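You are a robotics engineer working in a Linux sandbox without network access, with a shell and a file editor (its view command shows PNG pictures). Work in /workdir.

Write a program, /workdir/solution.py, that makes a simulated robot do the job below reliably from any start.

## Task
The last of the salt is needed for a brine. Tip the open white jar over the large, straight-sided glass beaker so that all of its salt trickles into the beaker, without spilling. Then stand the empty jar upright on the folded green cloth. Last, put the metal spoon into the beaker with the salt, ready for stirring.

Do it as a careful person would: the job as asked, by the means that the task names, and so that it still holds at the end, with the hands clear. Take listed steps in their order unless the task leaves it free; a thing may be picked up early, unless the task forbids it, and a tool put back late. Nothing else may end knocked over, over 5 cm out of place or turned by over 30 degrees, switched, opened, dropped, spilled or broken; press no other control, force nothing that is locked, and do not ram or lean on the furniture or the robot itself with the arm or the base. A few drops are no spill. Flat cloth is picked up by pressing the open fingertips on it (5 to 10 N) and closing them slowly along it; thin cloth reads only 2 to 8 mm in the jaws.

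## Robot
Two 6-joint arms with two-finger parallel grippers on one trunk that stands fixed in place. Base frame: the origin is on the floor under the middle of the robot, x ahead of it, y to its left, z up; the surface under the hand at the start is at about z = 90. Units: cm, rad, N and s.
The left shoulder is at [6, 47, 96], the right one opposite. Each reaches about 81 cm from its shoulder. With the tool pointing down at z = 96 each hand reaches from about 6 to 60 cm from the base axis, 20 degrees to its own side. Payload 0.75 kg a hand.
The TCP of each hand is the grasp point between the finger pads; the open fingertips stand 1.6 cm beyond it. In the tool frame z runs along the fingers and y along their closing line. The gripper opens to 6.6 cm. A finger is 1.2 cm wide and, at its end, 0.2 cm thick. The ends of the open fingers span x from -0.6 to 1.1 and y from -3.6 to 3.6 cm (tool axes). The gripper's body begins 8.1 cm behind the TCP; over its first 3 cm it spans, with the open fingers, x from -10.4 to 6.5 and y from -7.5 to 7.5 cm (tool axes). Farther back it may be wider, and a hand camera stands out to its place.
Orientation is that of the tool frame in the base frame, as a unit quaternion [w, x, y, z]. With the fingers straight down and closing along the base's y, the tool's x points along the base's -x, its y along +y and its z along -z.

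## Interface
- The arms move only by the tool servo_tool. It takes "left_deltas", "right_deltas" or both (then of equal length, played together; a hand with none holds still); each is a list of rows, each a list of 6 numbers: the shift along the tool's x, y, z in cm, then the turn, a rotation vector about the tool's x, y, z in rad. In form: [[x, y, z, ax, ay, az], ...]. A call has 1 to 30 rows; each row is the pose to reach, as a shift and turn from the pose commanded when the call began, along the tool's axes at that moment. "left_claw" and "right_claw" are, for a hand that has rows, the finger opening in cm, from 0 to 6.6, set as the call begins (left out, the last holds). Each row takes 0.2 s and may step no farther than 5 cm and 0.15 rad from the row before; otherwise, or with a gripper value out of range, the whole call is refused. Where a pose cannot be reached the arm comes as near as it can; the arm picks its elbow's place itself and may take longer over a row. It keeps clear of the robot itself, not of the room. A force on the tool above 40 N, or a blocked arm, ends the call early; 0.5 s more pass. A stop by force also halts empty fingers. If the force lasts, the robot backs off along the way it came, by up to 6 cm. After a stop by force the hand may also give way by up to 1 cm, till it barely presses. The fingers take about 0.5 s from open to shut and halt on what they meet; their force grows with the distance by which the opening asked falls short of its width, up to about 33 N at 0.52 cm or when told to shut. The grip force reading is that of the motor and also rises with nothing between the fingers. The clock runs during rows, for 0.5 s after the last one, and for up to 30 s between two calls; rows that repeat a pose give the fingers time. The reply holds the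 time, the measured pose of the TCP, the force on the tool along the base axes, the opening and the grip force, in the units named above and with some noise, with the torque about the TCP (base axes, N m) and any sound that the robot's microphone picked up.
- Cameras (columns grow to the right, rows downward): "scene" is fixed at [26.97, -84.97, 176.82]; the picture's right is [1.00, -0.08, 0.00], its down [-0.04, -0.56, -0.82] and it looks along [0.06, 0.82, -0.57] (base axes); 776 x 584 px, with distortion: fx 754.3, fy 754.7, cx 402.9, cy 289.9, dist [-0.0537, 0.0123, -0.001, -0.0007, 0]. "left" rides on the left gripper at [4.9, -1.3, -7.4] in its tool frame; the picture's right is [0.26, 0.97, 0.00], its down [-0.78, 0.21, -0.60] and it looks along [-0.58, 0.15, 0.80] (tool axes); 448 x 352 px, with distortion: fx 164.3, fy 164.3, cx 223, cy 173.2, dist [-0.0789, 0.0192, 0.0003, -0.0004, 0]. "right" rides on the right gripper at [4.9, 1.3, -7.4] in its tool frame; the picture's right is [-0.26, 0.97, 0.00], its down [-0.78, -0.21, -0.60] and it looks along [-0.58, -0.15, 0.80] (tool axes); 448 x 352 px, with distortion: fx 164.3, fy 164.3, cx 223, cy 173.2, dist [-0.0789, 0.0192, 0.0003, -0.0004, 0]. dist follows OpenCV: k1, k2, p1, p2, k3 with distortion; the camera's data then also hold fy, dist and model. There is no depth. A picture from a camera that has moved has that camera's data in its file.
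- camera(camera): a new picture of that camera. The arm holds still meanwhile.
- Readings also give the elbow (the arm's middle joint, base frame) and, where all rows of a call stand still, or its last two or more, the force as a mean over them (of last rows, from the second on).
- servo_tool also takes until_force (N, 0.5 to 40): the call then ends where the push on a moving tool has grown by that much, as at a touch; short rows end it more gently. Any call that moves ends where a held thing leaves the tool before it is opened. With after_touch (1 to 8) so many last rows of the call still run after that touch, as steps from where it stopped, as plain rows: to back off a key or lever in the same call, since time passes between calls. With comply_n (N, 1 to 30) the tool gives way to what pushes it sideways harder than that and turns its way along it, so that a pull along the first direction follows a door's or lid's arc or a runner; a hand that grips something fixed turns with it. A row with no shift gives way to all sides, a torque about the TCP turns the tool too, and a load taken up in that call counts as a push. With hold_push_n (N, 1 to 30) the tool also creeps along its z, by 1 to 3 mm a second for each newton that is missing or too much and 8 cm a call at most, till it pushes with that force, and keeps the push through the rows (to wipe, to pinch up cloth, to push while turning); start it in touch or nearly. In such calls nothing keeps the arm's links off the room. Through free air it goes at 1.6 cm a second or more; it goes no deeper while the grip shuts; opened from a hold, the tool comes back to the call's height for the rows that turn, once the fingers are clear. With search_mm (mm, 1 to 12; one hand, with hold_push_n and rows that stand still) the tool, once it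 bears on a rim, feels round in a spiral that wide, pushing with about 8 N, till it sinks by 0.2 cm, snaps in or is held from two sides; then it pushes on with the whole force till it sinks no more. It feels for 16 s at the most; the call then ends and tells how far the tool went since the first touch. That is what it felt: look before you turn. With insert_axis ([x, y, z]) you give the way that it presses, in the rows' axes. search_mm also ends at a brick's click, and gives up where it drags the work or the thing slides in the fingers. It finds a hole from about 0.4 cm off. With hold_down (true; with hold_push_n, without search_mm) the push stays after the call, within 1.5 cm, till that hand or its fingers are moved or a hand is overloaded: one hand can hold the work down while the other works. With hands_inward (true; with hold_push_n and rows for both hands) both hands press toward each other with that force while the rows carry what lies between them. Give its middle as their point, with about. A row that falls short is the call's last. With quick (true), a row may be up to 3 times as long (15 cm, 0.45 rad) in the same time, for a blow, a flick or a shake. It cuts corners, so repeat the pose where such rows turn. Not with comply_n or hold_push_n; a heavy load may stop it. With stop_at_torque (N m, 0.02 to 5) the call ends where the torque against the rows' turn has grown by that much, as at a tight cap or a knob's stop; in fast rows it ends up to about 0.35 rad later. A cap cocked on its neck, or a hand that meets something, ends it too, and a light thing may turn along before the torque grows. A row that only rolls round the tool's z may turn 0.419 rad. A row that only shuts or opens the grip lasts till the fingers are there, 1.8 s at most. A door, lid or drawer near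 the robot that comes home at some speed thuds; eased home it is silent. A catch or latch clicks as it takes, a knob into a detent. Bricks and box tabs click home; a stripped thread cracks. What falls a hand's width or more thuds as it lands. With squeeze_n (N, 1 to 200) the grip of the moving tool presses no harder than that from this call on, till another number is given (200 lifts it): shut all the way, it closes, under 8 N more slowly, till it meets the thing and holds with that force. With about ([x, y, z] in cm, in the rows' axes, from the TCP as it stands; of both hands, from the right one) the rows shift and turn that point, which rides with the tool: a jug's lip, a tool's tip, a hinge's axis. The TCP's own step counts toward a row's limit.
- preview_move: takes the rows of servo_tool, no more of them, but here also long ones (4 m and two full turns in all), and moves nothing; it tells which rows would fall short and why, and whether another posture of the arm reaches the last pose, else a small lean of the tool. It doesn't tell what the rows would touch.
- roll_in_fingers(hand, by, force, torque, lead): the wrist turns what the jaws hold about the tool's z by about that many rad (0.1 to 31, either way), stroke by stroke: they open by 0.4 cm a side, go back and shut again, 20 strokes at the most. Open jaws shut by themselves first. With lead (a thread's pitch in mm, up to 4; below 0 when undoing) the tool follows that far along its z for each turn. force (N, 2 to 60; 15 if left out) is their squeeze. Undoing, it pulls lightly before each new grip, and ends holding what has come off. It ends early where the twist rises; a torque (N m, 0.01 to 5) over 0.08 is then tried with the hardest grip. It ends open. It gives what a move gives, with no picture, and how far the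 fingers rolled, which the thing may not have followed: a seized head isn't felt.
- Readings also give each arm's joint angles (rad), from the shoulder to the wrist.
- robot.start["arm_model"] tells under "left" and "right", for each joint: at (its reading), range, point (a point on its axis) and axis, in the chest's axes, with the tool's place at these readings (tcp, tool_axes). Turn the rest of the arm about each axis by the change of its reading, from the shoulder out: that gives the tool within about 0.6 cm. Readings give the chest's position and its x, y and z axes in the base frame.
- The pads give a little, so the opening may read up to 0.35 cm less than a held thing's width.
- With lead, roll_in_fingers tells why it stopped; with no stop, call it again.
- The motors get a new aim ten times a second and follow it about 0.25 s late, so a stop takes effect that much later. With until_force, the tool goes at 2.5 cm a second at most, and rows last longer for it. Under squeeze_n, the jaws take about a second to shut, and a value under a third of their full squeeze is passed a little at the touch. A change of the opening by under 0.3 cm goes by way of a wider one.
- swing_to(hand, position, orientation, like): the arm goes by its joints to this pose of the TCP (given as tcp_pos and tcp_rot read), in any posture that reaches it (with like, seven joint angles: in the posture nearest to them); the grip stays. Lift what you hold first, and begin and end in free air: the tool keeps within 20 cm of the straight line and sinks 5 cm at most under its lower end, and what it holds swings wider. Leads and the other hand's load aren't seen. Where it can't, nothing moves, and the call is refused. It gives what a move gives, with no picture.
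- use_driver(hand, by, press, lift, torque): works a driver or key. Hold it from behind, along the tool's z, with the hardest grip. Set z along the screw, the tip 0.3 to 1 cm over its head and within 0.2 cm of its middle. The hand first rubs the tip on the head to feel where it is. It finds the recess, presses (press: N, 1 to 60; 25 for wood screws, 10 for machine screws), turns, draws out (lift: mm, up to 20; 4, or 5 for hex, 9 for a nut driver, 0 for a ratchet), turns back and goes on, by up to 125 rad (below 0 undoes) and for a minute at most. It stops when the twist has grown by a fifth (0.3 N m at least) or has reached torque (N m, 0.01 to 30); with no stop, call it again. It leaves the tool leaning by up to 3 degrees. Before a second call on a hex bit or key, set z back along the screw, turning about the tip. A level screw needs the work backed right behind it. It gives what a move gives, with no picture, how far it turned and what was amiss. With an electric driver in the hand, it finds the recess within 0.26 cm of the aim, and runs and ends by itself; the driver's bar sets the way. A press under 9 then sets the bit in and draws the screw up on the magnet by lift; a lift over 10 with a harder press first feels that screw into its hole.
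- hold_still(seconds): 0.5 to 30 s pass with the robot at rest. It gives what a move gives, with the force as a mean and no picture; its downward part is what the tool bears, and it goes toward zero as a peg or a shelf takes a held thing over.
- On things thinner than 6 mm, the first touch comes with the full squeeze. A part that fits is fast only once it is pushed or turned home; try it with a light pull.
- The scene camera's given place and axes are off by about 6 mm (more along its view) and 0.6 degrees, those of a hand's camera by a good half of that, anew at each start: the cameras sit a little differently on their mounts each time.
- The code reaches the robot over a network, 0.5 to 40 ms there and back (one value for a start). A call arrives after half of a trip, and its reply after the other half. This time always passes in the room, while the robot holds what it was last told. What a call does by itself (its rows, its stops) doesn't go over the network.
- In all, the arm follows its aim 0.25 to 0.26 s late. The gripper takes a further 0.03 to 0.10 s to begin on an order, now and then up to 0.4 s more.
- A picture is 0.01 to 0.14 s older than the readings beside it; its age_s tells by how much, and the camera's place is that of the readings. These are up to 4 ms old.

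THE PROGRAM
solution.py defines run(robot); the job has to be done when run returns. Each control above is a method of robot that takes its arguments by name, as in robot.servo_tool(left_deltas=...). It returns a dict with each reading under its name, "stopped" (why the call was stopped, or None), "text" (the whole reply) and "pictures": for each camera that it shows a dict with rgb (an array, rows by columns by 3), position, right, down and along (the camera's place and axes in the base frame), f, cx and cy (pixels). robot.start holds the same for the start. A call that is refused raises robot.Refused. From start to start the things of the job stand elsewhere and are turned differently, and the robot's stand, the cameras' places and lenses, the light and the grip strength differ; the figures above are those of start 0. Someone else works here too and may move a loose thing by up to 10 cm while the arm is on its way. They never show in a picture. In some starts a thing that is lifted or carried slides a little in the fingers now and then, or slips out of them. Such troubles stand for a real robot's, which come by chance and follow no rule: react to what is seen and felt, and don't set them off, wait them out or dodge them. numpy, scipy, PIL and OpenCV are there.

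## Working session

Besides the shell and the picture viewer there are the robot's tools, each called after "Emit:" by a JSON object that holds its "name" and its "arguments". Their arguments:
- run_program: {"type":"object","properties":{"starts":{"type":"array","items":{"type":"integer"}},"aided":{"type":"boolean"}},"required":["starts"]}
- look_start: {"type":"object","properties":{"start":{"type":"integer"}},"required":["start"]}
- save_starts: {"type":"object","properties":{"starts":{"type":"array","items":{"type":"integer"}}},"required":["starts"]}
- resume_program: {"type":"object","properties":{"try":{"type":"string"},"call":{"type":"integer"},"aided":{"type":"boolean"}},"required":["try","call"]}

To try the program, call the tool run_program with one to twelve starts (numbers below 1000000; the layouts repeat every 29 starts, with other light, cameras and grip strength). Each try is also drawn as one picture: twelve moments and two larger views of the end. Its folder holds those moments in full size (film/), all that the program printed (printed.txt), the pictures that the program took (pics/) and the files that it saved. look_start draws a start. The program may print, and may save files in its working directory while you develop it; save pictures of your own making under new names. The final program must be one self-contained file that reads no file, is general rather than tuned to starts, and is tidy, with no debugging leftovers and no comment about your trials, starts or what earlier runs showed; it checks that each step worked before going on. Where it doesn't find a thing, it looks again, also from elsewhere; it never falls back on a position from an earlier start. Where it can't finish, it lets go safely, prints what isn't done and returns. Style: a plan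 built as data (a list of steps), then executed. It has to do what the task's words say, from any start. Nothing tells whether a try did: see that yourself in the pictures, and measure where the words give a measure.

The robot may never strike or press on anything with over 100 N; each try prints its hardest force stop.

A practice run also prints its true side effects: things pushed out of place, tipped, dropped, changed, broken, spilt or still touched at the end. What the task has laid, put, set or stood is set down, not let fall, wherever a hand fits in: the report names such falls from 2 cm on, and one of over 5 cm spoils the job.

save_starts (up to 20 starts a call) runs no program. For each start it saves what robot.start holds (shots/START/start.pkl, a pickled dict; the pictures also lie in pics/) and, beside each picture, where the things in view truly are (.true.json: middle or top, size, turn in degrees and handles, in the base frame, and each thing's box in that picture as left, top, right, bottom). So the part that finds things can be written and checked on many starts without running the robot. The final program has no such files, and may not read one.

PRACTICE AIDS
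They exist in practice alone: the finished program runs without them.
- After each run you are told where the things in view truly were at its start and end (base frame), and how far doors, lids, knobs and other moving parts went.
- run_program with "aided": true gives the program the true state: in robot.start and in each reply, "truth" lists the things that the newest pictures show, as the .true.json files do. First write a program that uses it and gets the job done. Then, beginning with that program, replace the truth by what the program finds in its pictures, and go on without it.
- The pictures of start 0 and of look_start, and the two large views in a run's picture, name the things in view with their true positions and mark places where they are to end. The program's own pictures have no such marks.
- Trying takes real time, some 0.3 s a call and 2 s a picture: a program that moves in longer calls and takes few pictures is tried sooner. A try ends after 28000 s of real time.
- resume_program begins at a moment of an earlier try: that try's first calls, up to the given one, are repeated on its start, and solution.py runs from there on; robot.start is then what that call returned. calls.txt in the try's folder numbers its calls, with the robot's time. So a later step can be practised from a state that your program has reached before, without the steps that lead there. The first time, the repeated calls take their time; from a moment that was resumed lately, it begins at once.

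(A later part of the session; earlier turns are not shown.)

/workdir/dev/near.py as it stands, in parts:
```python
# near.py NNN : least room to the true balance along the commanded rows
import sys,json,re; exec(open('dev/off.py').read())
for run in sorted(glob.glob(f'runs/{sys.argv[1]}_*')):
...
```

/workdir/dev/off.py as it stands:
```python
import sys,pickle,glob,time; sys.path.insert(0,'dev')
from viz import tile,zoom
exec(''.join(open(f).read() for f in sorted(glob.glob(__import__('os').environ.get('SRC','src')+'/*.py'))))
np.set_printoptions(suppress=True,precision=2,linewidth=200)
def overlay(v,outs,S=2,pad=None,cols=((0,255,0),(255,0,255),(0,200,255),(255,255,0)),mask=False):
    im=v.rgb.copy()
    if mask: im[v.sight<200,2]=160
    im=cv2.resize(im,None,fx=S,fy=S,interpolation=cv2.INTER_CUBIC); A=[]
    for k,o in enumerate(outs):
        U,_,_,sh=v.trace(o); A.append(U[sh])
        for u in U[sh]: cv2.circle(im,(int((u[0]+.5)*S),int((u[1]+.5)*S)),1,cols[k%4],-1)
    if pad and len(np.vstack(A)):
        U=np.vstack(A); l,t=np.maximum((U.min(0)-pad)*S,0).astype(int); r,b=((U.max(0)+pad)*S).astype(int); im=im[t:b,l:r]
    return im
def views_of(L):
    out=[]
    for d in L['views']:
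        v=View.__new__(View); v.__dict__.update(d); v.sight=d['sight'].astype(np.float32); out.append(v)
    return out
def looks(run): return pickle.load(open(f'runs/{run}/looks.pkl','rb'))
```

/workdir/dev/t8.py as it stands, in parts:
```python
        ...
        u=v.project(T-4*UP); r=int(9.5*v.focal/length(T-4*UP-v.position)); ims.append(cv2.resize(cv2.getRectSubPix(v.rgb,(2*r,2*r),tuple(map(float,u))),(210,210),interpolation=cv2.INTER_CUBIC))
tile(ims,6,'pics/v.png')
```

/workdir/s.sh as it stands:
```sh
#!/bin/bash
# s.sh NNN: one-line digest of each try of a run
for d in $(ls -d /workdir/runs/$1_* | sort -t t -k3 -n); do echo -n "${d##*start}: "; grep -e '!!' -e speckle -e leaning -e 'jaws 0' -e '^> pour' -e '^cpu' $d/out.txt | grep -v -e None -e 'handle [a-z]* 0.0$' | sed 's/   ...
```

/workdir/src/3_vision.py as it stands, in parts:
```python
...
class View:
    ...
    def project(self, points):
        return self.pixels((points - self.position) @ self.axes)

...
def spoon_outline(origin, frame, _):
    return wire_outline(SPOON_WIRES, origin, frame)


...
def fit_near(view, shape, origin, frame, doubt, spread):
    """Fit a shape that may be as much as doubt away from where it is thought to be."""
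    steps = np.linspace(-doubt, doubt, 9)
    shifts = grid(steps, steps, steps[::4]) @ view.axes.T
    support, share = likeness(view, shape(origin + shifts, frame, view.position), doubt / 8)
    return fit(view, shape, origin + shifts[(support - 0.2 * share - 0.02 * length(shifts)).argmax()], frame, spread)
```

Emit:
{"name": "run_program", "arguments": {"starts": [136,138,145,146,147,148,149,150,151,152,153,154]}}

```text
start 136: the program ran to its end; ended at 349 s after 238 calls; force stops 0; side effects: none; picture: runs/027_start136/film.png
truly, at the start (base frame, cm): salt jar middle [46.4, 1.0, 94.1], turned -20.0 degrees; large beaker middle [54.9, -12.2, 95.6], turned -144.0 degrees; folded cleaning cloth middle [49.1, 18.6, 91.0], turned -97.0 degrees; sample spoon middle [35.2, -11.2, 90.7], turned 89.0 degrees; analytical balance door middle [43.2, -40.2, 111.8], turned to 0.0 degrees (shut 0.0, open 100.0); analytical balance tare key middle [34.0, -45.0, 95.6], slid to -0.0 (shut 0.0, open 0.2); analytical balance middle [48.8, -40.0, 109.2], turned 0.0 degrees; analytical balance weighing pan middle [52.0, -40.0, 97.0], slid to -0.0 (shut 0.0, open 0.1); plastic beaker middle [44.0, -78.0, 95.6], turned 100.0 degrees
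truly, at the end (base frame, cm): salt jar middle [49.1, 18.4, 96.2], turned -26.0 degrees; large beaker middle [54.9, -12.2, 95.6], turned -144.0 degrees; folded cleaning cloth middle [49.1, 18.6, 91.0], turned -97.0 degrees; sample spoon middle [56.8, -11.8, 97.3], turned -177.0 degrees; analytical balance door middle [43.2, -40.2, 111.8], turned to 0.0 degrees (shut 0.0, open 100.0); lid middle [58.0, 2.3, 90.7], turned 0.0 degrees; analytical balance middle [48.8, -40.0, 109.2], turned 0.0 degrees; analytical balance weighing pan middle [52.0, -40.0, 97.0], slid to -0.0 (shut 0.0, open 0.1); analytical balance tare key middle [34.0, -45.0, 95.6], slid to -0.0 (shut 0.0, open 0.2)
truly, parts that move: analytical balance door turns from 0 (shut) to 100 (open) degrees: 0 at the start, 0 to 0 on the way, 0 at the end; analytical balance tare key slides from 0 (shut) to 2 (open) mm: -0 at the start, -0 to -0 on the way, -0 at the end; analytical balance weighing pan slides from 0 (shut) to 1 (open) mm: -0 at the start, -0 to -0 on the way, -0 at the end; standards drawer slides from 0 (shut) to 380 (open) mm: 0 at the start, 0 to 0 on the way, 0 at the end; archive drawer slides from 0 (shut) to 380 (open) mm: 0 at the start, 0 to 0 on the way, 0 at the end
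To pour the salt into the beaker: the right arm did not get there: stopped in row 8 (right hand): the held thing left the tool; the commanded pose is now the measured one.
To put the spoon into the beaker: the right arm did not get there: stopped in row 16 (right hand): the held thing left the tool; the commanded pose is now the measured one.
Done: the salt and the spoon are in the beaker, and the jar stands on the cloth.

start 138: the program ran to its end; ended at 201 s after 133 calls; force stops 0; side effects: none; picture: runs/027_start138/film.png
truly, at the start (base frame, cm): salt jar middle [36.3, 8.1, 94.1], turned 46.0 degrees; large beaker middle [49.3, -6.7, 95.6], turned -5.0 degrees; folded cleaning cloth middle [54.8, 42.9, 91.0], turned -62.0 degrees; sample spoon middle [37.6, -9.6, 90.7], turned -56.0 degrees; analytical balance door middle [43.2, -40.2, 111.8], turned to 0.0 degrees (shut 0.0, open 100.0); analytical balance tare key middle [34.0, -45.0, 95.6], slid to -0.0 (shut 0.0, open 0.2); analytical balance middle [48.8, -40.0, 109.2], turned 0.0 degrees; analytical balance weighing pan middle [52.0, -40.0, 97.0], slid to -0.0 (shut 0.0, open 0.1); plastic beaker middle [44.0, -78.0, 95.6], turned 100.0 degrees
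truly, at the end (base frame, cm): salt jar middle [54.9, 43.3, 96.2], turned 94.0 degrees; large beaker middle [49.3, -6.7, 95.6], turned -5.0 degrees; folded cleaning cloth middle [54.8, 42.9, 91.0], turned -62.0 degrees; sample spoon middle [50.4, -6.6, 96.7], turned -164.0 degrees; analytical balance door middle [43.2, -40.2, 111.8], turned to 0.0 degrees (shut 0.0, open 100.0); analytical balance middle [48.8, -40.0, 109.2], turned 0.0 degrees; lid middle [61.6, 10.0, 90.7], turned 0.0 degrees; analytical balance weighing pan middle [52.0, -40.0, 97.0], slid to -0.0 (shut 0.0, open 0.1)
truly, parts that move: analytical balance door turns from 0 (shut) to 100 (open) degrees: 0 at the start, 0 to 0 on the way, 0 at the end; analytical balance tare key slides from 0 (shut) to 2 (open) mm: -0 at the start, -0 to -0 on the way, -0 at the end; analytical balance weighing pan slides from 0 (shut) to 1 (open) mm: -0 at the start, -0 to -0 on the way, -0 at the end; standards drawer slides from 0 (shut) to 380 (open) mm: 0 at the start, 0 to 0 on the way, 0 at the end; archive drawer slides from 0 (shut) to 380 (open) mm: 0 at the start, 0 to 0 on the way, 0 at the end
Done: the salt and the spoon are in the beaker, and the jar stands on the cloth.

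start 145: the program ran to its end; ended at 212 s after 129 calls; force stops 0; side effects: none; picture: runs/027_start145/film.png
truly, at the start (base frame, cm): salt jar middle [38.0, 25.0, 94.1], turned 26.0 degrees; large beaker middle [52.4, 7.1, 95.6], turned 95.0 degrees; folded cleaning cloth middle [34.5, 45.9, 91.0], turned -2.0 degrees; sample spoon middle [32.1, -2.5, 90.7], turned 4.0 degrees; analytical balance door middle [38.2, -40.2, 111.8], turned to 0.0 degrees (shut 0.0, open 100.0); analytical balance tare key middle [29.0, -45.0, 95.6], slid to -0.0 (shut 0.0, open 0.2); analytical balance middle [43.8, -40.0, 109.2], turned 0.0 degrees; plastic beaker middle [39.0, -78.0, 95.6], turned 100.0 degrees; lid middle [53.0, 21.9, 90.7], turned 0.0 degrees
truly, at the end (base frame, cm): salt jar middle [34.5, 46.2, 96.2], turned 142.0 degrees; large beaker middle [52.4, 7.1, 95.6], turned 95.0 degrees; folded cleaning cloth middle [34.5, 45.9, 91.0], turned -2.0 degrees; sample spoon middle [53.6, 5.2, 97.1], turned 133.0 degrees; lid middle [53.0, 21.9, 90.7], turned 0.0 degrees; analytical balance middle [43.8, -40.0, 109.2], turned 0.0 degrees
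truly, parts that move: analytical balance door turns from 0 (shut) to 100 (open) degrees: 0 at the start, 0 to 0 on the way, 0 at the end; analytical balance tare key slides from 0 (shut) to 2 (open) mm: -0 at the start, -0 to -0 on the way, -0 at the end; analytical balance weighing pan slides from 0 (shut) to 1 (open) mm: -0 at the start, -0 to -0 on the way, -0 at the end; standards drawer slides from 0 (shut) to 380 (open) mm: 0 at the start, 0 to 0 on the way, 0 at the end
Done: the salt and the spoon are in the beaker, and the jar stands on the cloth.

start 146: the program ran to its end; ended at 271 s after 167 calls; force stops 0; side effects: none; picture: runs/027_start146/film.png
truly, at the start (base frame, cm): salt jar middle [36.0, 23.4, 94.1], turned -103.0 degrees; large beaker middle [56.6, 4.4, 95.6], turned -6.0 degrees; folded cleaning cloth middle [53.1, 43.3, 91.0], turned 22.0 degrees; sample spoon middle [46.6, -11.9, 90.7], turned 119.0 degrees; analytical balance door middle [43.2, -40.2, 111.8], turned to 0.0 degrees (shut 0.0, open 100.0); analytical balance tare key middle [34.0, -45.0, 95.6], slid to -0.0 (shut 0.0, open 0.2); analytical balance middle [48.8, -40.0, 109.2], turned 0.0 degrees; analytical balance weighing pan middle [52.0, -40.0, 97.0], slid to -0.0 (shut 0.0, open 0.1); plastic beaker middle [44.0, -78.0, 95.6], turned 100.0 degrees; lid middle [58.0, 23.0, 90.7], turned 0.0 degrees
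truly, at the end (base frame, cm): salt jar middle [52.8, 43.8, 96.2], turned -32.0 degrees; large beaker middle [56.6, 4.4, 95.6], turned -6.0 degrees; folded cleaning cloth middle [53.1, 43.3, 91.0], turned 22.0 degrees; sample spoon middle [54.5, 2.8, 97.1], turned 33.0 degrees; analytical balance door middle [43.2, -40.2, 111.8], turned to 0.0 degrees (shut 0.0, open 100.0); analytical balance tare key middle [34.0, -45.0, 95.6], slid to -0.0 (shut 0.0, open 0.2); analytical balance middle [48.8, -40.0, 109.2], turned 0.0 degrees; analytical balance weighing pan middle [52.0, -40.0, 97.0], slid to -0.0 (shut 0.0, open 0.1); lid middle [58.0, 23.0, 90.7], turned 0.0 degrees; standards drawer middle [46.5, 33.3, 74.7], slid to 0.0 (shut 0.0, open 38.0); archive drawer middle [46.5, -26.5, 74.7], slid to 0.0 (shut 0.0, open 38.0)
truly, parts that move: analytical balance door turns from 0 (shut) to 100 (open) degrees: 0 at the start, 0 to 0 on the way, 0 at the end; analytical balance tare key slides from 0 (shut) to 2 (open) mm: -0 at the start, -0 to -0 on the way, -0 at the end; analytical balance weighing pan slides from 0 (shut) to 1 (open) mm: -0 at the start, -0 to -0 on the way, -0 at the end; standards drawer slides from 0 (shut) to 380 (open) mm: 0 at the start, 0 to 0 on the way, 0 at the end; archive drawer slides from 0 (shut) to 380 (open) mm: 0 at the start, 0 to 0 on the way, 0 at the end
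Done: the salt and the spoon are in the beaker, and the jar stands on the cloth.

start 147: the program ran to its end; ended at 195 s after 124 calls; force stops 0; side effects: none; picture: runs/027_start147/film.png
truly, at the start (base frame, cm): salt jar middle [44.4, 19.4, 94.1], turned 123.0 degrees; large beaker middle [55.7, -4.9, 95.6], turned 100.0 degrees; folded cleaning cloth middle [48.4, 38.3, 91.0], turned -160.0 degrees; sample spoon middle [36.8, -11.9, 90.7], turned 132.0 degrees; analytical balance door middle [43.2, -35.2, 111.8], turned to 0.0 degrees (shut 0.0, open 100.0); analytical balance tare key middle [34.0, -40.0, 95.6], slid to -0.0 (shut 0.0, open 0.2); analytical balance middle [48.8, -35.0, 109.2], turned 0.0 degrees; analytical balance weighing pan middle [52.0, -35.0, 97.0], slid to -0.0 (shut 0.0, open 0.1); plastic beaker middle [44.0, -73.0, 95.6], turned 100.0 degrees
truly, at the end (base frame, cm): salt jar middle [48.6, 38.1, 96.2], turned 174.0 degrees; large beaker middle [55.7, -4.9, 95.6], turned 100.0 degrees; folded cleaning cloth middle [48.4, 38.3, 91.0], turned -160.0 degrees; sample spoon middle [57.5, -4.4, 97.2], turned -169.0 degrees; analytical balance door middle [43.2, -35.2, 111.8], turned to 0.0 degrees (shut 0.0, open 100.0); analytical balance middle [48.8, -35.0, 109.2], turned 0.0 degrees; lid middle [58.0, 5.0, 90.7], turned 0.0 degrees; analytical balance weighing pan middle [52.0, -35.0, 97.0], slid to -0.0 (shut 0.0, open 0.1); analytical balance tare key middle [34.0, -40.0, 95.6], slid to -0.0 (shut 0.0, open 0.2)
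truly, parts that move: analytical balance door turns from 0 (shut) to 100 (open) degrees: 0 at the start, 0 to 0 on the way, 0 at the end; analytical balance tare key slides from 0 (shut) to 2 (open) mm: -0 at the start, -0 to -0 on the way, -0 at the end; analytical balance weighing pan slides from 0 (shut) to 1 (open) mm: -0 at the start, -0 to -0 on the way, -0 at the end; standards drawer slides from 0 (shut) to 380 (open) mm: 0 at the start, 0 to 0 on the way, 0 at the end; archive drawer slides from 0 (shut) to 380 (open) mm: 0 at the start, 0 to 0 on the way, 0 at the end
Done: the salt and the spoon are in the beaker, and the jar stands on the cloth.

start 148: the program ran to its end; ended at 479 s after 296 calls; force stops 0; side effects: none; picture: runs/027_start148/film.png
truly, at the start (base frame, cm): salt jar middle [47.5, 11.7, 94.1], turned -178.0 degrees; large beaker middle [63.1, -9.1, 95.6], turned 128.0 degrees; folded cleaning cloth middle [54.9, 34.5, 91.0], turned 145.0 degrees; sample spoon middle [46.1, -7.7, 90.7], turned -127.0 degrees; analytical balance door middle [48.2, -40.2, 111.8], turned to 0.0 degrees (shut 0.0, open 100.0); analytical balance tare key middle [39.0, -45.0, 95.6], slid to -0.0 (shut 0.0, open 0.2); analytical balance middle [53.8, -40.0, 109.2], turned 0.0 degrees; analytical balance weighing pan middle [57.0, -40.0, 97.0], slid to -0.0 (shut 0.0, open 0.1); plastic beaker middle [49.0, -78.0, 95.6], turned 100.0 degrees
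truly, at the end (base frame, cm): salt jar middle [55.0, 34.3, 96.2], turned -157.0 degrees; large beaker middle [63.1, -9.1, 95.6], turned 128.0 degrees; folded cleaning cloth middle [54.9, 34.5, 91.0], turned 145.0 degrees; sample spoon middle [60.8, -10.6, 97.2], turned 31.0 degrees; analytical balance door middle [48.2, -40.2, 111.8], turned to 0.0 degrees (shut 0.0, open 100.0); analytical balance tare key middle [39.0, -45.0, 95.6], slid to -0.0 (shut 0.0, open 0.2); lid middle [66.3, 10.0, 90.7], turned 0.0 degrees; analytical balance middle [53.8, -40.0, 109.2], turned 0.0 degrees; analytical balance weighing pan middle [57.0, -40.0, 97.0], slid to -0.0 (shut 0.0, open 0.1); standards drawer middle [51.5, 33.3, 74.7], slid to 0.0 (shut 0.0, open 38.0); archive drawer middle [51.5, -26.5, 74.7], slid to 0.0 (shut 0.0, open 38.0)
truly, parts that move: analytical balance door turns from 0 (shut) to 100 (open) degrees: 0 at the start, 0 to 0 on the way, 0 at the end; analytical balance tare key slides from 0 (shut) to 2 (open) mm: -0 at the start, -0 to -0 on the way, -0 at the end; analytical balance weighing pan slides from 0 (shut) to 1 (open) mm: -0 at the start, -0 to -0 on the way, -0 at the end; standards drawer slides from 0 (shut) to 380 (open) mm: 0 at the start, 0 to 0 on the way, 0 at the end; archive drawer slides from 0 (shut) to 380 (open) mm: 0 at the start, 0 to 0 on the way, 0 at the end
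To pour the salt into the beaker: the right arm did not get there: stopped in row 4 (right hand): the held thing left the tool; the commanded pose is now the measured one.
To put the spoon into the beaker: the spoon has slipped out of the fingers.
Done: the salt and the spoon are in the beaker, and the jar stands on the cloth.

start 149: the program ran to its end; ended at 470 s after 277 calls; force stops 0; side effects: none; picture: runs/027_start149/film.png
truly, at the start (base frame, cm): salt jar middle [41.3, 18.2, 94.1], turned -104.0 degrees; large beaker middle [35.7, 3.7, 95.6], turned 101.0 degrees; folded cleaning cloth middle [49.9, 46.7, 91.0], turned 33.0 degrees; sample spoon middle [37.8, -6.7, 90.7], turned 15.0 degrees; analytical balance door middle [43.2, -35.2, 111.8], turned to 0.0 degrees (shut 0.0, open 100.0); analytical balance tare key middle [34.0, -40.0, 95.6], slid to -0.0 (shut 0.0, open 0.2); analytical balance middle [48.8, -35.0, 109.2], turned 0.0 degrees; analytical balance weighing pan middle [52.0, -35.0, 97.0], slid to -0.0 (shut 0.0, open 0.1); plastic beaker middle [44.0, -73.0, 95.6], turned 100.0 degrees
truly, at the end (base frame, cm): salt jar middle [50.0, 47.2, 96.2], turned -52.0 degrees; large beaker middle [35.7, 3.7, 95.6], turned 101.0 degrees; folded cleaning cloth middle [49.9, 46.7, 91.0], turned 33.0 degrees; sample spoon middle [36.4, 4.9, 96.8], turned -81.0 degrees; analytical balance door middle [43.2, -35.2, 111.8], turned to 0.0 degrees (shut 0.0, open 100.0); analytical balance middle [48.8, -35.0, 109.2], turned 0.0 degrees; lid middle [54.7, 15.0, 90.7], turned 0.0 degrees; analytical balance weighing pan middle [52.0, -35.0, 97.0], slid to -0.0 (shut 0.0, open 0.1)
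truly, parts that move: analytical balance door turns from 0 (shut) to 100 (open) degrees: 0 at the start, 0 to 0 on the way, 0 at the end; analytical balance tare key slides from 0 (shut) to 2 (open) mm: -0 at the start, -0 to -0 on the way, -0 at the end; analytical balance weighing pan slides from 0 (shut) to 1 (open) mm: -0 at the start, -0 to -0 on the way, -0 at the end; standards drawer slides from 0 (shut) to 380 (open) mm: 0 at the start, 0 to 0 on the way, 0 at the end; archive drawer slides from 0 (shut) to 380 (open) mm: 0 at the start, 0 to 0 on the way, 0 at the end
To pour the salt into the beaker: the left arm did not get there: stopped in row 11 (left hand): the held thing left the tool; the commanded pose is now the measured one.
To put the spoon into the beaker: the spoon or the beaker is no longer where it was.
To put the spoon into the beaker: the spoon is nowhere to be seen.
To put the spoon into the beaker: the spoon is nowhere to be seen.
Done: the salt and the spoon are in the beaker, and the jar stands on the cloth.

start 150: the program ran to its end; ended at 268 s after 181 calls; force stops 0; side effects: none; picture: runs/027_start150/film.png
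truly, at the start (base frame, cm): salt jar middle [44.5, 8.3, 94.1], turned -128.0 degrees; large beaker middle [59.4, -11.7, 95.6], turned -155.0 degrees; folded cleaning cloth middle [70.0, 32.7, 91.0], turned -86.0 degrees; sample spoon middle [40.1, -9.5, 90.7], turned 53.0 degrees; analytical balance door middle [43.2, -40.2, 111.8], turned to 0.0 degrees (shut 0.0, open 100.0); analytical balance tare key middle [34.0, -45.0, 95.6], slid to -0.0 (shut 0.0, open 0.2); analytical balance middle [48.8, -40.0, 109.2], turned 0.0 degrees; analytical balance weighing pan middle [52.0, -40.0, 97.0], slid to -0.0 (shut 0.0, open 0.1); plastic beaker middle [44.0, -78.0, 95.6], turned 100.0 degrees
truly, at the end (base frame, cm): salt jar middle [70.1, 33.0, 96.2], turned -122.0 degrees; large beaker middle [59.4, -11.7, 95.6], turned -155.0 degrees; folded cleaning cloth middle [70.0, 32.7, 91.0], turned -85.0 degrees; sample spoon middle [61.2, -12.2, 96.9], turned -171.0 degrees; analytical balance door middle [43.2, -40.2, 111.8], turned to 0.0 degrees (shut 0.0, open 100.0); analytical balance middle [48.8, -40.0, 109.2], turned 0.0 degrees; analytical balance weighing pan middle [52.0, -40.0, 97.0], slid to -0.0 (shut 0.0, open 0.1); analytical balance tare key middle [34.0, -45.0, 95.6], slid to -0.0 (shut 0.0, open 0.2); lid middle [69.3, 10.0, 90.7], turned 0.0 degrees; archive drawer middle [46.5, -26.5, 74.7], slid to 0.0 (shut 0.0, open 38.0)
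truly, parts that move: analytical balance door turns from 0 (shut) to 100 (open) degrees: 0 at the start, 0 to 0 on the way, 0 at the end; analytical balance tare key slides from 0 (shut) to 2 (open) mm: -0 at the start, -0 to -0 on the way, -0 at the end; analytical balance weighing pan slides from 0 (shut) to 1 (open) mm: -0 at the start, -0 to -0 on the way, -0 at the end; standards drawer slides from 0 (shut) to 380 (open) mm: 0 at the start, 0 to 0 on the way, 0 at the end; archive drawer slides from 0 (shut) to 380 (open) mm: 0 at the start, 0 to 0 on the way, 0 at the end
Done: the salt and the spoon are in the beaker, and the jar stands on the cloth.

start 151: the program ran to its end; ended at 288 s after 184 calls; force stops 0; side effects: none; picture: runs/027_start151/film.png
truly, at the start (base frame, cm): salt jar middle [32.6, -4.0, 94.1], turned -162.0 degrees; large beaker middle [50.4, -10.4, 95.6], turned 154.0 degrees; folded cleaning cloth middle [39.4, 30.0, 91.0], turned -24.0 degrees; sample spoon middle [37.3, -17.9, 90.7], turned 106.0 degrees; analytical balance door middle [38.2, -40.2, 111.8], turned to 0.0 degrees (shut 0.0, open 100.0); analytical balance tare key middle [29.0, -45.0, 95.6], slid to -0.0 (shut 0.0, open 0.2); analytical balance middle [43.8, -40.0, 109.2], turned 0.0 degrees; analytical balance weighing pan middle [47.0, -40.0, 97.0], slid to -0.0 (shut 0.0, open 0.1); plastic beaker middle [39.0, -78.0, 95.6], turned 100.0 degrees; standards drawer middle [41.5, 33.3, 74.7], slid to 0.0 (shut 0.0, open 38.0)
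truly, at the end (base frame, cm): salt jar middle [39.1, 30.1, 96.2], turned -89.0 degrees; large beaker middle [50.4, -10.4, 95.6], turned 154.0 degrees; folded cleaning cloth middle [39.4, 30.0, 91.0], turned -24.0 degrees; sample spoon middle [52.3, -9.8, 97.2], turned -169.0 degrees; analytical balance door middle [38.2, -40.2, 111.8], turned to 0.0 degrees (shut 0.0, open 100.0); lid middle [53.0, 5.4, 90.7], turned 0.0 degrees; analytical balance middle [43.8, -40.0, 109.2], turned 0.0 degrees; analytical balance weighing pan middle [47.0, -40.0, 97.0], slid to -0.0 (shut 0.0, open 0.1); analytical balance tare key middle [29.0, -45.0, 95.6], slid to -0.0 (shut 0.0, open 0.2)
truly, parts that move: analytical balance door turns from 0 (shut) to 100 (open) degrees: 0 at the start, 0 to 0 on the way, 0 at the end; analytical balance tare key slides from 0 (shut) to 2 (open) mm: -0 at the start, -0 to -0 on the way, -0 at the end; analytical balance weighing pan slides from 0 (shut) to 1 (open) mm: -0 at the start, -0 to -0 on the way, -0 at the end; standards drawer slides from 0 (shut) to 380 (open) mm: 0 at the start, 0 to 0 on the way, 0 at the end; archive drawer slides from 0 (shut) to 380 (open) mm: 0 at the start, 0 to 0 on the way, 0 at the end
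To put the spoon into the beaker: the spoon or the beaker is no longer where it was.
Done: the salt and the spoon are in the beaker, and the jar stands on the cloth.

start 152: the program ran to its end; ended at 210 s after 138 calls; force stops 0; side effects: none; picture: runs/027_start152/film.png
truly, at the start (base frame, cm): salt jar middle [41.5, 1.0, 94.1], turned 96.0 degrees; large beaker middle [49.4, -12.9, 95.6], turned -126.0 degrees; folded cleaning cloth middle [43.3, 31.5, 91.0], turned -169.0 degrees; sample spoon middle [34.7, -16.8, 90.7], turned 137.0 degrees; analytical balance door middle [38.2, -40.2, 111.8], turned to 0.0 degrees (shut 0.0, open 100.0); analytical balance tare key middle [29.0, -45.0, 95.6], slid to -0.0 (shut 0.0, open 0.2); analytical balance middle [43.8, -40.0, 109.2], turned 0.0 degrees; analytical balance weighing pan middle [47.0, -40.0, 97.0], slid to -0.0 (shut 0.0, open 0.1); plastic beaker middle [39.0, -78.0, 95.6], turned 100.0 degrees; standards drawer middle [41.5, 33.3, 74.7], slid to 0.0 (shut 0.0, open 38.0)
truly, at the end (base frame, cm): salt jar middle [43.2, 31.2, 96.2], turned 155.0 degrees; large beaker middle [49.4, -12.9, 95.6], turned -126.0 degrees; folded cleaning cloth middle [43.3, 31.5, 91.0], turned -169.0 degrees; sample spoon middle [51.2, -12.0, 97.7], turned -165.0 degrees; analytical balance door middle [38.2, -40.2, 111.8], turned to 0.0 degrees (shut 0.0, open 100.0); lid middle [46.7, 10.0, 90.7], turned 0.0 degrees; analytical balance middle [43.8, -40.0, 109.2], turned 0.0 degrees; analytical balance weighing pan middle [47.0, -40.0, 97.0], slid to -0.0 (shut 0.0, open 0.1); analytical balance tare key middle [29.0, -45.0, 95.6], slid to -0.0 (shut 0.0, open 0.2)
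truly, parts that move: analytical balance door turns from 0 (shut) to 100 (open) degrees: 0 at the start, 0 to 0 on the way, 0 at the end; analytical balance tare key slides from 0 (shut) to 2 (open) mm: -0 at the start, -0 to -0 on the way, -0 at the end; analytical balance weighing pan slides from 0 (shut) to 1 (open) mm: -0 at the start, -0 to -0 on the way, -0 at the end; standards drawer slides from 0 (shut) to 380 (open) mm: 0 at the start, 0 to 0 on the way, 0 at the end; archive drawer slides from 0 (shut) to 380 (open) mm: 0 at the start, 0 to 0 on the way, 0 at the end
To put the spoon into the beaker: the spoon or the beaker is no longer where it was.
Done: the salt and the spoon are in the beaker, and the jar stands on the cloth.

start 153: the program ran to its end; ended at 260 s after 168 calls; force stops 0; side effects: none; picture: runs/027_start153/film.png
truly, at the start (base frame, cm): salt jar middle [34.4, 23.1, 94.1], turned 25.0 degrees; large beaker middle [49.7, 0.4, 95.6], turned 121.0 degrees; folded cleaning cloth middle [51.9, 37.5, 91.0], turned -172.0 degrees; sample spoon middle [39.7, -3.5, 90.7], turned -94.0 degrees; analytical balance door middle [38.2, -35.2, 111.8], turned to 0.0 degrees (shut 0.0, open 100.0); analytical balance tare key middle [29.0, -40.0, 95.6], slid to -0.0 (shut 0.0, open 0.2); plastic beaker middle [39.0, -73.0, 95.6], turned 100.0 degrees; analytical balance middle [43.8, -35.0, 109.2], turned 0.0 degrees; standards drawer middle [41.5, 38.3, 74.7], slid to 0.0 (shut 0.0, open 38.0)
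truly, at the end (base frame, cm): salt jar middle [51.8, 37.3, 96.2], turned 105.0 degrees; large beaker middle [49.7, 0.4, 95.6], turned 121.0 degrees; folded cleaning cloth middle [51.9, 37.5, 91.0], turned -172.0 degrees; sample spoon middle [50.6, -1.4, 97.0], turned 139.0 degrees; analytical balance middle [43.8, -35.0, 109.2], turned 0.0 degrees; analytical balance weighing pan middle [47.0, -35.0, 97.0], slid to -0.0 (shut 0.0, open 0.1); lid middle [58.1, 15.0, 90.7], turned 0.0 degrees
truly, parts that move: analytical balance door turns from 0 (shut) to 100 (open) degrees: 0 at the start, 0 to 0 on the way, 0 at the end; analytical balance tare key slides from 0 (shut) to 2 (open) mm: -0 at the start, -0 to -0 on the way, -0 at the end; standards drawer slides from 0 (shut) to 380 (open) mm: 0 at the start, 0 to 0 on the way, 0 at the end; analytical balance weighing pan slides from 0 (shut) to 1 (open) mm: -0 at the start, -0 to -0 on the way, -0 at the end; archive drawer slides from 0 (shut) to 380 (open) mm: 0 at the start, 0 to 0 on the way, 0 at the end
To put the spoon into the beaker: the spoon or the beaker is no longer where it was.
Done: the salt and the spoon are in the beaker, and the jar stands on the cloth.

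start 154: the program ran to its end; ended at 242 s after 154 calls; force stops 0; side effects: none; picture: runs/027_start154/film.png
truly, at the start (base frame, cm): salt jar middle [30.6, 38.6, 94.1], turned -91.0 degrees; large beaker middle [50.6, 5.7, 95.6], turned 99.0 degrees; folded cleaning cloth middle [49.1, 41.6, 91.0], turned -14.0 degrees; sample spoon middle [31.9, 8.7, 90.7], turned -59.0 degrees; analytical balance door middle [38.2, -25.2, 111.8], turned to 0.0 degrees (shut 0.0, open 100.0); analytical balance tare key middle [29.0, -30.0, 95.6], slid to -0.0 (shut 0.0, open 0.2); plastic beaker middle [39.0, -63.0, 95.6], turned 100.0 degrees; analytical balance middle [43.8, -25.0, 109.2], turned 0.0 degrees; analytical balance weighing pan middle [47.0, -25.0, 97.0], slid to -0.0 (shut 0.0, open 0.1); lid middle [47.9, 25.0, 90.7], turned 0.0 degrees; standards drawer middle [41.5, 48.3, 74.7], slid to 0.0 (shut 0.0, open 38.0)
truly, at the end (base frame, cm): salt jar middle [49.7, 41.7, 96.2], turned -117.0 degrees; large beaker middle [50.6, 5.7, 95.6], turned 99.0 degrees; folded cleaning cloth middle [49.1, 41.6, 91.0], turned -14.0 degrees; sample spoon middle [51.7, 5.3, 96.5], turned 111.0 degrees; analytical balance door middle [38.2, -25.2, 111.8], turned to 0.0 degrees (shut 0.0, open 100.0); analytical balance middle [43.8, -25.0, 109.2], turned 0.0 degrees; analytical balance weighing pan middle [47.0, -25.0, 97.0], slid to -0.0 (shut 0.0, open 0.1); lid middle [47.9, 25.0, 90.7], turned 0.0 degrees; analytical balance tare key middle [29.0, -30.0, 95.6], slid to -0.0 (shut 0.0, open 0.2); archive drawer middle [41.5, -11.5, 74.7], slid to 0.0 (shut 0.0, open 38.0)
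truly, parts that move: analytical balance door turns from 0 (shut) to 100 (open) degrees: 0 at the start, 0 to 0 on the way, 0 at the end; analytical balance tare key slides from 0 (shut) to 2 (open) mm: -0 at the start, -0 to -0 on the way, -0 at the end; analytical balance weighing pan slides from 0 (shut) to 1 (open) mm: -0 at the start, -0 to -0 on the way, -0 at the end; standards drawer slides from 0 (shut) to 380 (open) mm: 0 at the start, 0 to 0 on the way, 0 at the end; archive drawer slides from 0 (shut) to 380 (open) mm: 0 at the start, 0 to 0 on the way, 0 at the end
To pour the salt into the beaker: the jar has slid in the fingers.
To put the spoon into the beaker: the spoon or the beaker is no longer where it was.
Done: the salt and the spoon are in the beaker, and the jar stands on the cloth.
```

```bash
cd /workdir; cp -r src /tmp/src_027; ./s.sh 027 | cut -c1-300; python3 dev/near.py 027; echo; sed -n '/pick_up_spoon/,$p' runs/027_start149/out.txt | grep -v -e '^> watch' -e 'rival [bj]' | awk '!/rival/ || $0 ~ / (True|False) 0\.[1-9]/' | sed 's/  */ /g; s/ err .*//; s/| J[^|]*//; s/| C.*//' | cut -c1-130 | head -90
```

```text
136: w5.94 !stop 8 (right hand): the held thing left the tool w6.13 P sps7.29 spl0.9 w0.67 !stop 16 (right hand): the held thing left the too w0.5 w0.63 hh0.78 cpu66 
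138: w6.04 P sps9.55 spl1.04 w0.7 hh0.75 cpu30 
145: w6.15 P sps6.24 spl0.75 w0.68 hh0.59 cpu37 
146: w6.1 P spr4.21 spl0.95 w0.66 hh0.43 hh0.45 hh0.41 hh0.41 hh0.4 hh0.44 hh0.41 hh0.4 hh0.36 hh0.36 hh0.45 hh0.33 hh0.28 hh0.28 cpu90 
147: w6.14 P sps13.29 spl1.11 w0.66 hh0.71 cpu32 
148: w6.05 P !stop 4 (right hand): the held thing left the tool w6.15 P sps6.44 spl0.82 w0.47 !spoon has slipped out of the fingers w0.38 w0.66 hh0.47 hh0.3 hh0.36 hh0.45 hh0.45 hh0.35 hh0.38 hh0.45 hh0.44 hh0.4 hh0.42 hh0.41 hh0.56 cpu145 
149: w6.14 P !stop 11 (left hand): the held thing left the tool w5.95 P sps9.37 spl0.9 !spoon or the beaker moved !spoon is nowhere to be seen !spoon is nowhere to be seen w0.66 hh0.57 cpu174 
150: w5.98 P spl7.0 w6.08 spl1.05 w0.7 hh0.79 cpu51 
151: w6.05 P spr7.49 spl1.15 !spoon or the beaker moved w0.47 w0.72 hh0.78 cpu55 
152: w6.12 P spr6.4 spl0.86 !spoon or the beaker moved w0.65 hh0.74 cpu46 
153: w5.99 P sps7.37 spl1.12 w0.44 !spoon or the beaker moved w0.66 hh0.57 cpu46 
154: w5.98 P !jar has slid in the fingers P sps10.87 spl0.77 !spoon or the beaker moved w0.67 hh0.52 cpu45 
136 [(-1.6, 4, 11, 'r'), (-0.4, 4, 12, 'r')] | 138 [(-1.6, 4, 11, 'r'), (-0.5, 4, 12, 'r')] | 145 [(1.4, 4, 12, 'r'), (2.0, 0, 11, 'r')] | 146 [(-1.6, 4, 11, 'r'), (-0.5, 4, 12, 'r')] | 147 [(0.2, 4, 11, 'r'), (1.0, 4, 12, 'r')] | 148 [(2.3, 0, 269, 'r'), (2.5, 0, 265, 'r')] | 149 [(0.3, 4, 11, 'r'), (0.4, 4, 12, 'r')] | 150 [(-1.6, 4, 11, 'r'), (-0.3, 4, 12, 'r')] | 151 [(2.0, 0, 11, 'r'), (2.2, 0, 13, 'r')] | 152 [(1.9, 0, 109, 'r'), (2.0, 0, 102, 'r')] | 153 [(2.3, 4, 12, 'r'), (2.6, 0, 168, 'r')] | 154 [(2.9, 0, 12, 'r'), (3.2, 0, 15, 'r')] | 
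> pick_up_spoon
> find spoon
 rival spoon [37.9 -7. 90.7] True 0.62 s0.56/1.0 r0.60/1.0
 rival spoon [35.6 -7.5 89.6] False 0.19 s0.34/1.0 r0.39/1.0
 look #107 slr 5.3s | B22 [35.5 4.3 95.6] s0.68 r0.55 | S34 [37.6 -6.3 90.7] s0.56 r0.60 
> make_way right 
 l 175.7 [ 27.8 25.9 112.7]
 jaws 2.8 2.79 0.0
 r 183.3 [33.7 -7.5 96.4]
 rival spoon [ 39.6 -13.6 89.4] False 0.19 r0.50/0.8
 look #113 slr 1.6s | B22 [35.5 4.2 95.6] s0.70 l0.59 r0.75 | S34 [37.6 -6.4 90.7] 
!! the spoon or the beaker is no longer where it was
> recover 
> spoon_is_in_beaker
> take_spoon
> pick_up_spoon
> find spoon
 rival spoon [ 39.4 -13.5 89.7] False 0.23 r0.55/0.8
 look #116 slr 1.5s | B22 [35.5 4.2 95.6] s0.70 l0.56 r0.77 | S34 [37.6 -6.4 90.7] 
 r 192.7 [ 32.3 -13.4 106.3]
 rival spoon [ 39. -14. 89.9] False 0.22 r0.49/1.0
 rival spoon [ 37.5 -14.3 89.3] False 0.14 r0.43/0.9
 look #120 slr 1.6s | B22 [35.5 4.2 95.6] s0.68 l0.60 r0.63 | S34 [37.6 -6.3 90.7] 
 r 197.3 [ 38.4 -12.4 109.9]
 rival spoon [ 39.9 -14. 90.3] True 0.37 r0.64/1.0
 look #124 slr 1.7s | B22 [35.5 4.2 95.6] s0.76 l0.58 r0.64 | S36 [ 39.9 -13.9 90.7] r0.64 
 r 203.9 [ 30.8 -13.7 103.3]
 look #128 slr 1.6s | B22 [35.5 4.2 95.6] s0.68 l0.58 | S36 [ 39.9 -13.9 90.7] 
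 r 209.0 [ 33.4 -19.1 112.6]
 rival spoon [ 39.9 -13.7 89. ] False 0.21 r0.48/1.0
 rival spoon [ 39.9 -14. 90.3] False 0.27 r0.54/1.0
 rival spoon [55.1 37.6 90.4] False 0.13 s0.40/1.0
 look #132 slr 5.6s | B22 [35.5 4.2 95.6] s0.68 l0.58 r0.75 | S [ 39.9 -13.9 90.7] 
 l 217.9 [ 33.7 15.3 112.5]
 rival spoon [ 39.3 -14.2 90.2] False 0.23 r0.50/1.0
 rival spoon [ 38. -14.8 90.4] False 0.11 r0.38/1.0
 rival spoon [ 39.9 -13.9 90.2] True 0.3 r0.57/1.0
 look #136 slr 6.1s | B22 [35.5 4.2 95.6] s0.68 l0.57 r0.73 | S38 [ 40. -13.8 90.7] r0.57 
 r 226.0 [ 33.9 -20. 106.3]
 look #140 slr 1.7s | B22 [35.5 4.2 95.6] s0.69 l0.53 r0.71 | S38 [ 40. -13.8 90.7] r0.51 
 r 229.8 [ 32. -27.5 110.7]
 look #144 slr 1.9s | B22 [35.5 4.2 95.6] s0.69 l0.55 r0.73 | S38 [ 40. -13.9 90.7] r0.41 
 r 235.7 [ 30.8 -13.9 103.3]
 look #148 slr 1.5s | B22 [35.5 4.2 95.6] s0.69 l0.60 | S38 [ 40. -13.9 90.7] 
 r 239.9 [ 42.3 -11.6 110.5]
 rival spoon [ 48.3 -24.1 90.3] False 0.19 r0.67/0.5
 rival spoon [ 48.5 -23. 90.7] False 0.17 r0.52/0.7
 rival spoon [ 38.8 -13.5 91.4] False 0.17 r0.60/0.5
 rival spoon [ 43.6 -23.1 91.3] False 0.2 r0.77/0.4
 rival spoon [ 48.4 -24. 90.6] False 0.2 r0.65/0.5
 rival spoon [ 50.7 -22.9 90.2] False 0.11 r0.40/0.8
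 rival spoon [ 38.9 -13.5 91.4] False 0.17 r0.60/0.5
 look #152 slr 5.5s | B22 [35.5 4.2 95.6] l0.60 r0.72 | S [ 40. -13.9 90.7] 
 r 249.0 [ 28.4 -29.9 112.5]
 rival spoon [ 40.5 -13.6 89.1] False 0.16 r0.65/0.4
 rival spoon [ 39.3 -14.6 89.4] False 0.15 r0.59/0.5
 look #156 slr 5.7s | B22 [35.5 4.2 95.6] s0.70 l0.59 | S [ 40. -13.9 90.7] 
 l 257.4 [ 47.6 22.7 112.6]
 rival spoon [ 39.7 -15. 89.7] False 0.28 l0.47/0.6 r0.63/0.4
 rival spoon [ 39.3 -15.1 88.8] False 0.26 l0.53/0.6 r0.45/0.5
 rival spoon [ 39.2 -14.1 90. ] False 0.1 s0.16/0.3 l0.45/0.4 r0.36/0.7
 rival spoon [ 40.5 -13.9 89.8] False 0.27 l0.46/0.7 r0.63/0.4
 rival spoon [ 39.2 -14.1 90.3] False 0.15 s0.12/0.3 l0.52/0.4 r0.38/0.7
 rival spoon [ 39.4 -13.2 90.2] False 0.19 l0.52/0.6 r0.35/0.5
 look #160 slr 5.7s | B22 [35.5 4.2 95.6] s0.67 l0.59 | S [ 40. -13.9 90.7] 
 l 266.1 [ 32.9 38.8 112.5]
 rival spoon [ 38.5 -14.8 89.8] False 0.14 r0.53/0.5
 rival spoon [ 41.1 -13.7 89.7] False 0.13 r0.63/0.4
 rival spoon [ 38.8 -14.6 89.8] False 0.15 r0.58/0.5
 rival spoon [ 41.5 -13.3 89.6] False 0.15 r0.70/0.3
 look #164 slr 5.0s | B22 [35.5 4.2 95.6] s0.68 l0.59 | S [ 40. -13.9 90.7] 
!! the spoon is nowhere to be seen
> recover 
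> spoon_is_in_beaker
> take_spoon
> pick_up_spoon
> find spoon
 rival spoon [ 39.9 -14.3 90. ] False 0.2 r0.73/0.4
 rival spoon [ 40.8 -13.5 89.2] False 0.19 r0.74/0.4
 rival spoon [ 39.2 -14.5 89.9] False 0.17 r0.64/0.5
 rival spoon [ 39.5 -14.2 89.5] False 0.11 r0.42/0.7
 rival spoon [ 40.7 -13.8 89.6] False 0.18 r0.73/0.4
 look #167 slr 5.1s | B22 [35.5 4.2 95.6] s0.68 l0.57 | S [ 40. -13.9 90.7] 
 r 278.6 [ 33.9 -20. 106.3]
 rival spoon [ 40.9 -13.4 89. ] False 0.26 r0.53/1.0
 rival spoon [ 40.8 -13.3 89.1] True 0.3 r0.57/1.0
 look #171 slr 5.6s | B22 [35.5 4.2 95.6] s0.68 l0.70 r0.70 | S40 [ 40.3 -13.7 90.7] r0.57 
 r 286.3 [ 32.3 -27.5 110.6]
 look #175 slr 1.6s | B22 [35.5 4.2 95.6] s0.69 l0.62 r0.73 | S40 [ 40.3 -13.7 90.7] r0.44 
 r 291.8 [ 31.1 -13.6 103.4]
```

```bash
cd /workdir && (python3 dev/replay.py runs/027_start149 170 & python3 dev/replay.py runs/027_start146; wait); cat > /tmp/t1.py <<'E'
exec(open('dev/off.py').read())
ims=[]; Ls=looks('027_start149'); o,f=[L for L in Ls if L['k']==124][0]['things']['spoon'][:2]
for L in Ls:
    if L['k'] in (113,120,124,128,132,140,144,148,160):
        for v in views_of(L):
            v.softened={}
            if v.camera=='right' and L['k']!=160 or L['k'] in(124,160) and v.camera!='right':
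                s=fit_near(v,spoon_outline,o,f,0.8,np.array([1,1,1,.007,.007,.1]))
                U=v.project(spoon_outline(o,f,0).points); c=U.mean(0).astype(int); R=85 if v.camera!='scene' else 85
                im=cv2.copyMakeBorder(v.rgb,200,200,200,200,cv2.BORDER_CONSTANT)[c[1]+200-R:c[1]+200+R,c[0]+200-R:c[0]+200+R]
                im=cv2.resize(im,(425,425),interpolation=cv2.INTER_CUBIC)
                cv2.putText(im,f"{L['k']}{v.camera[0]} {s.quality:.2f}/{s.share:.1f}",(3,18),0,.6,(255,255,0),2); ims.append(im)
while len(ims)%4: ims.append(0*ims[0])
cv2.imwrite('pics/v.png',np.vstack([np.hstack(ims[i:i+4]) for i in range(0,len(ims),4)])[...,::-1])
E
python3 /tmp/t1.py
```

```text
runs/027_start146 34 167 168
ended AssertionError()
runs/027_start149 36 170 278
```

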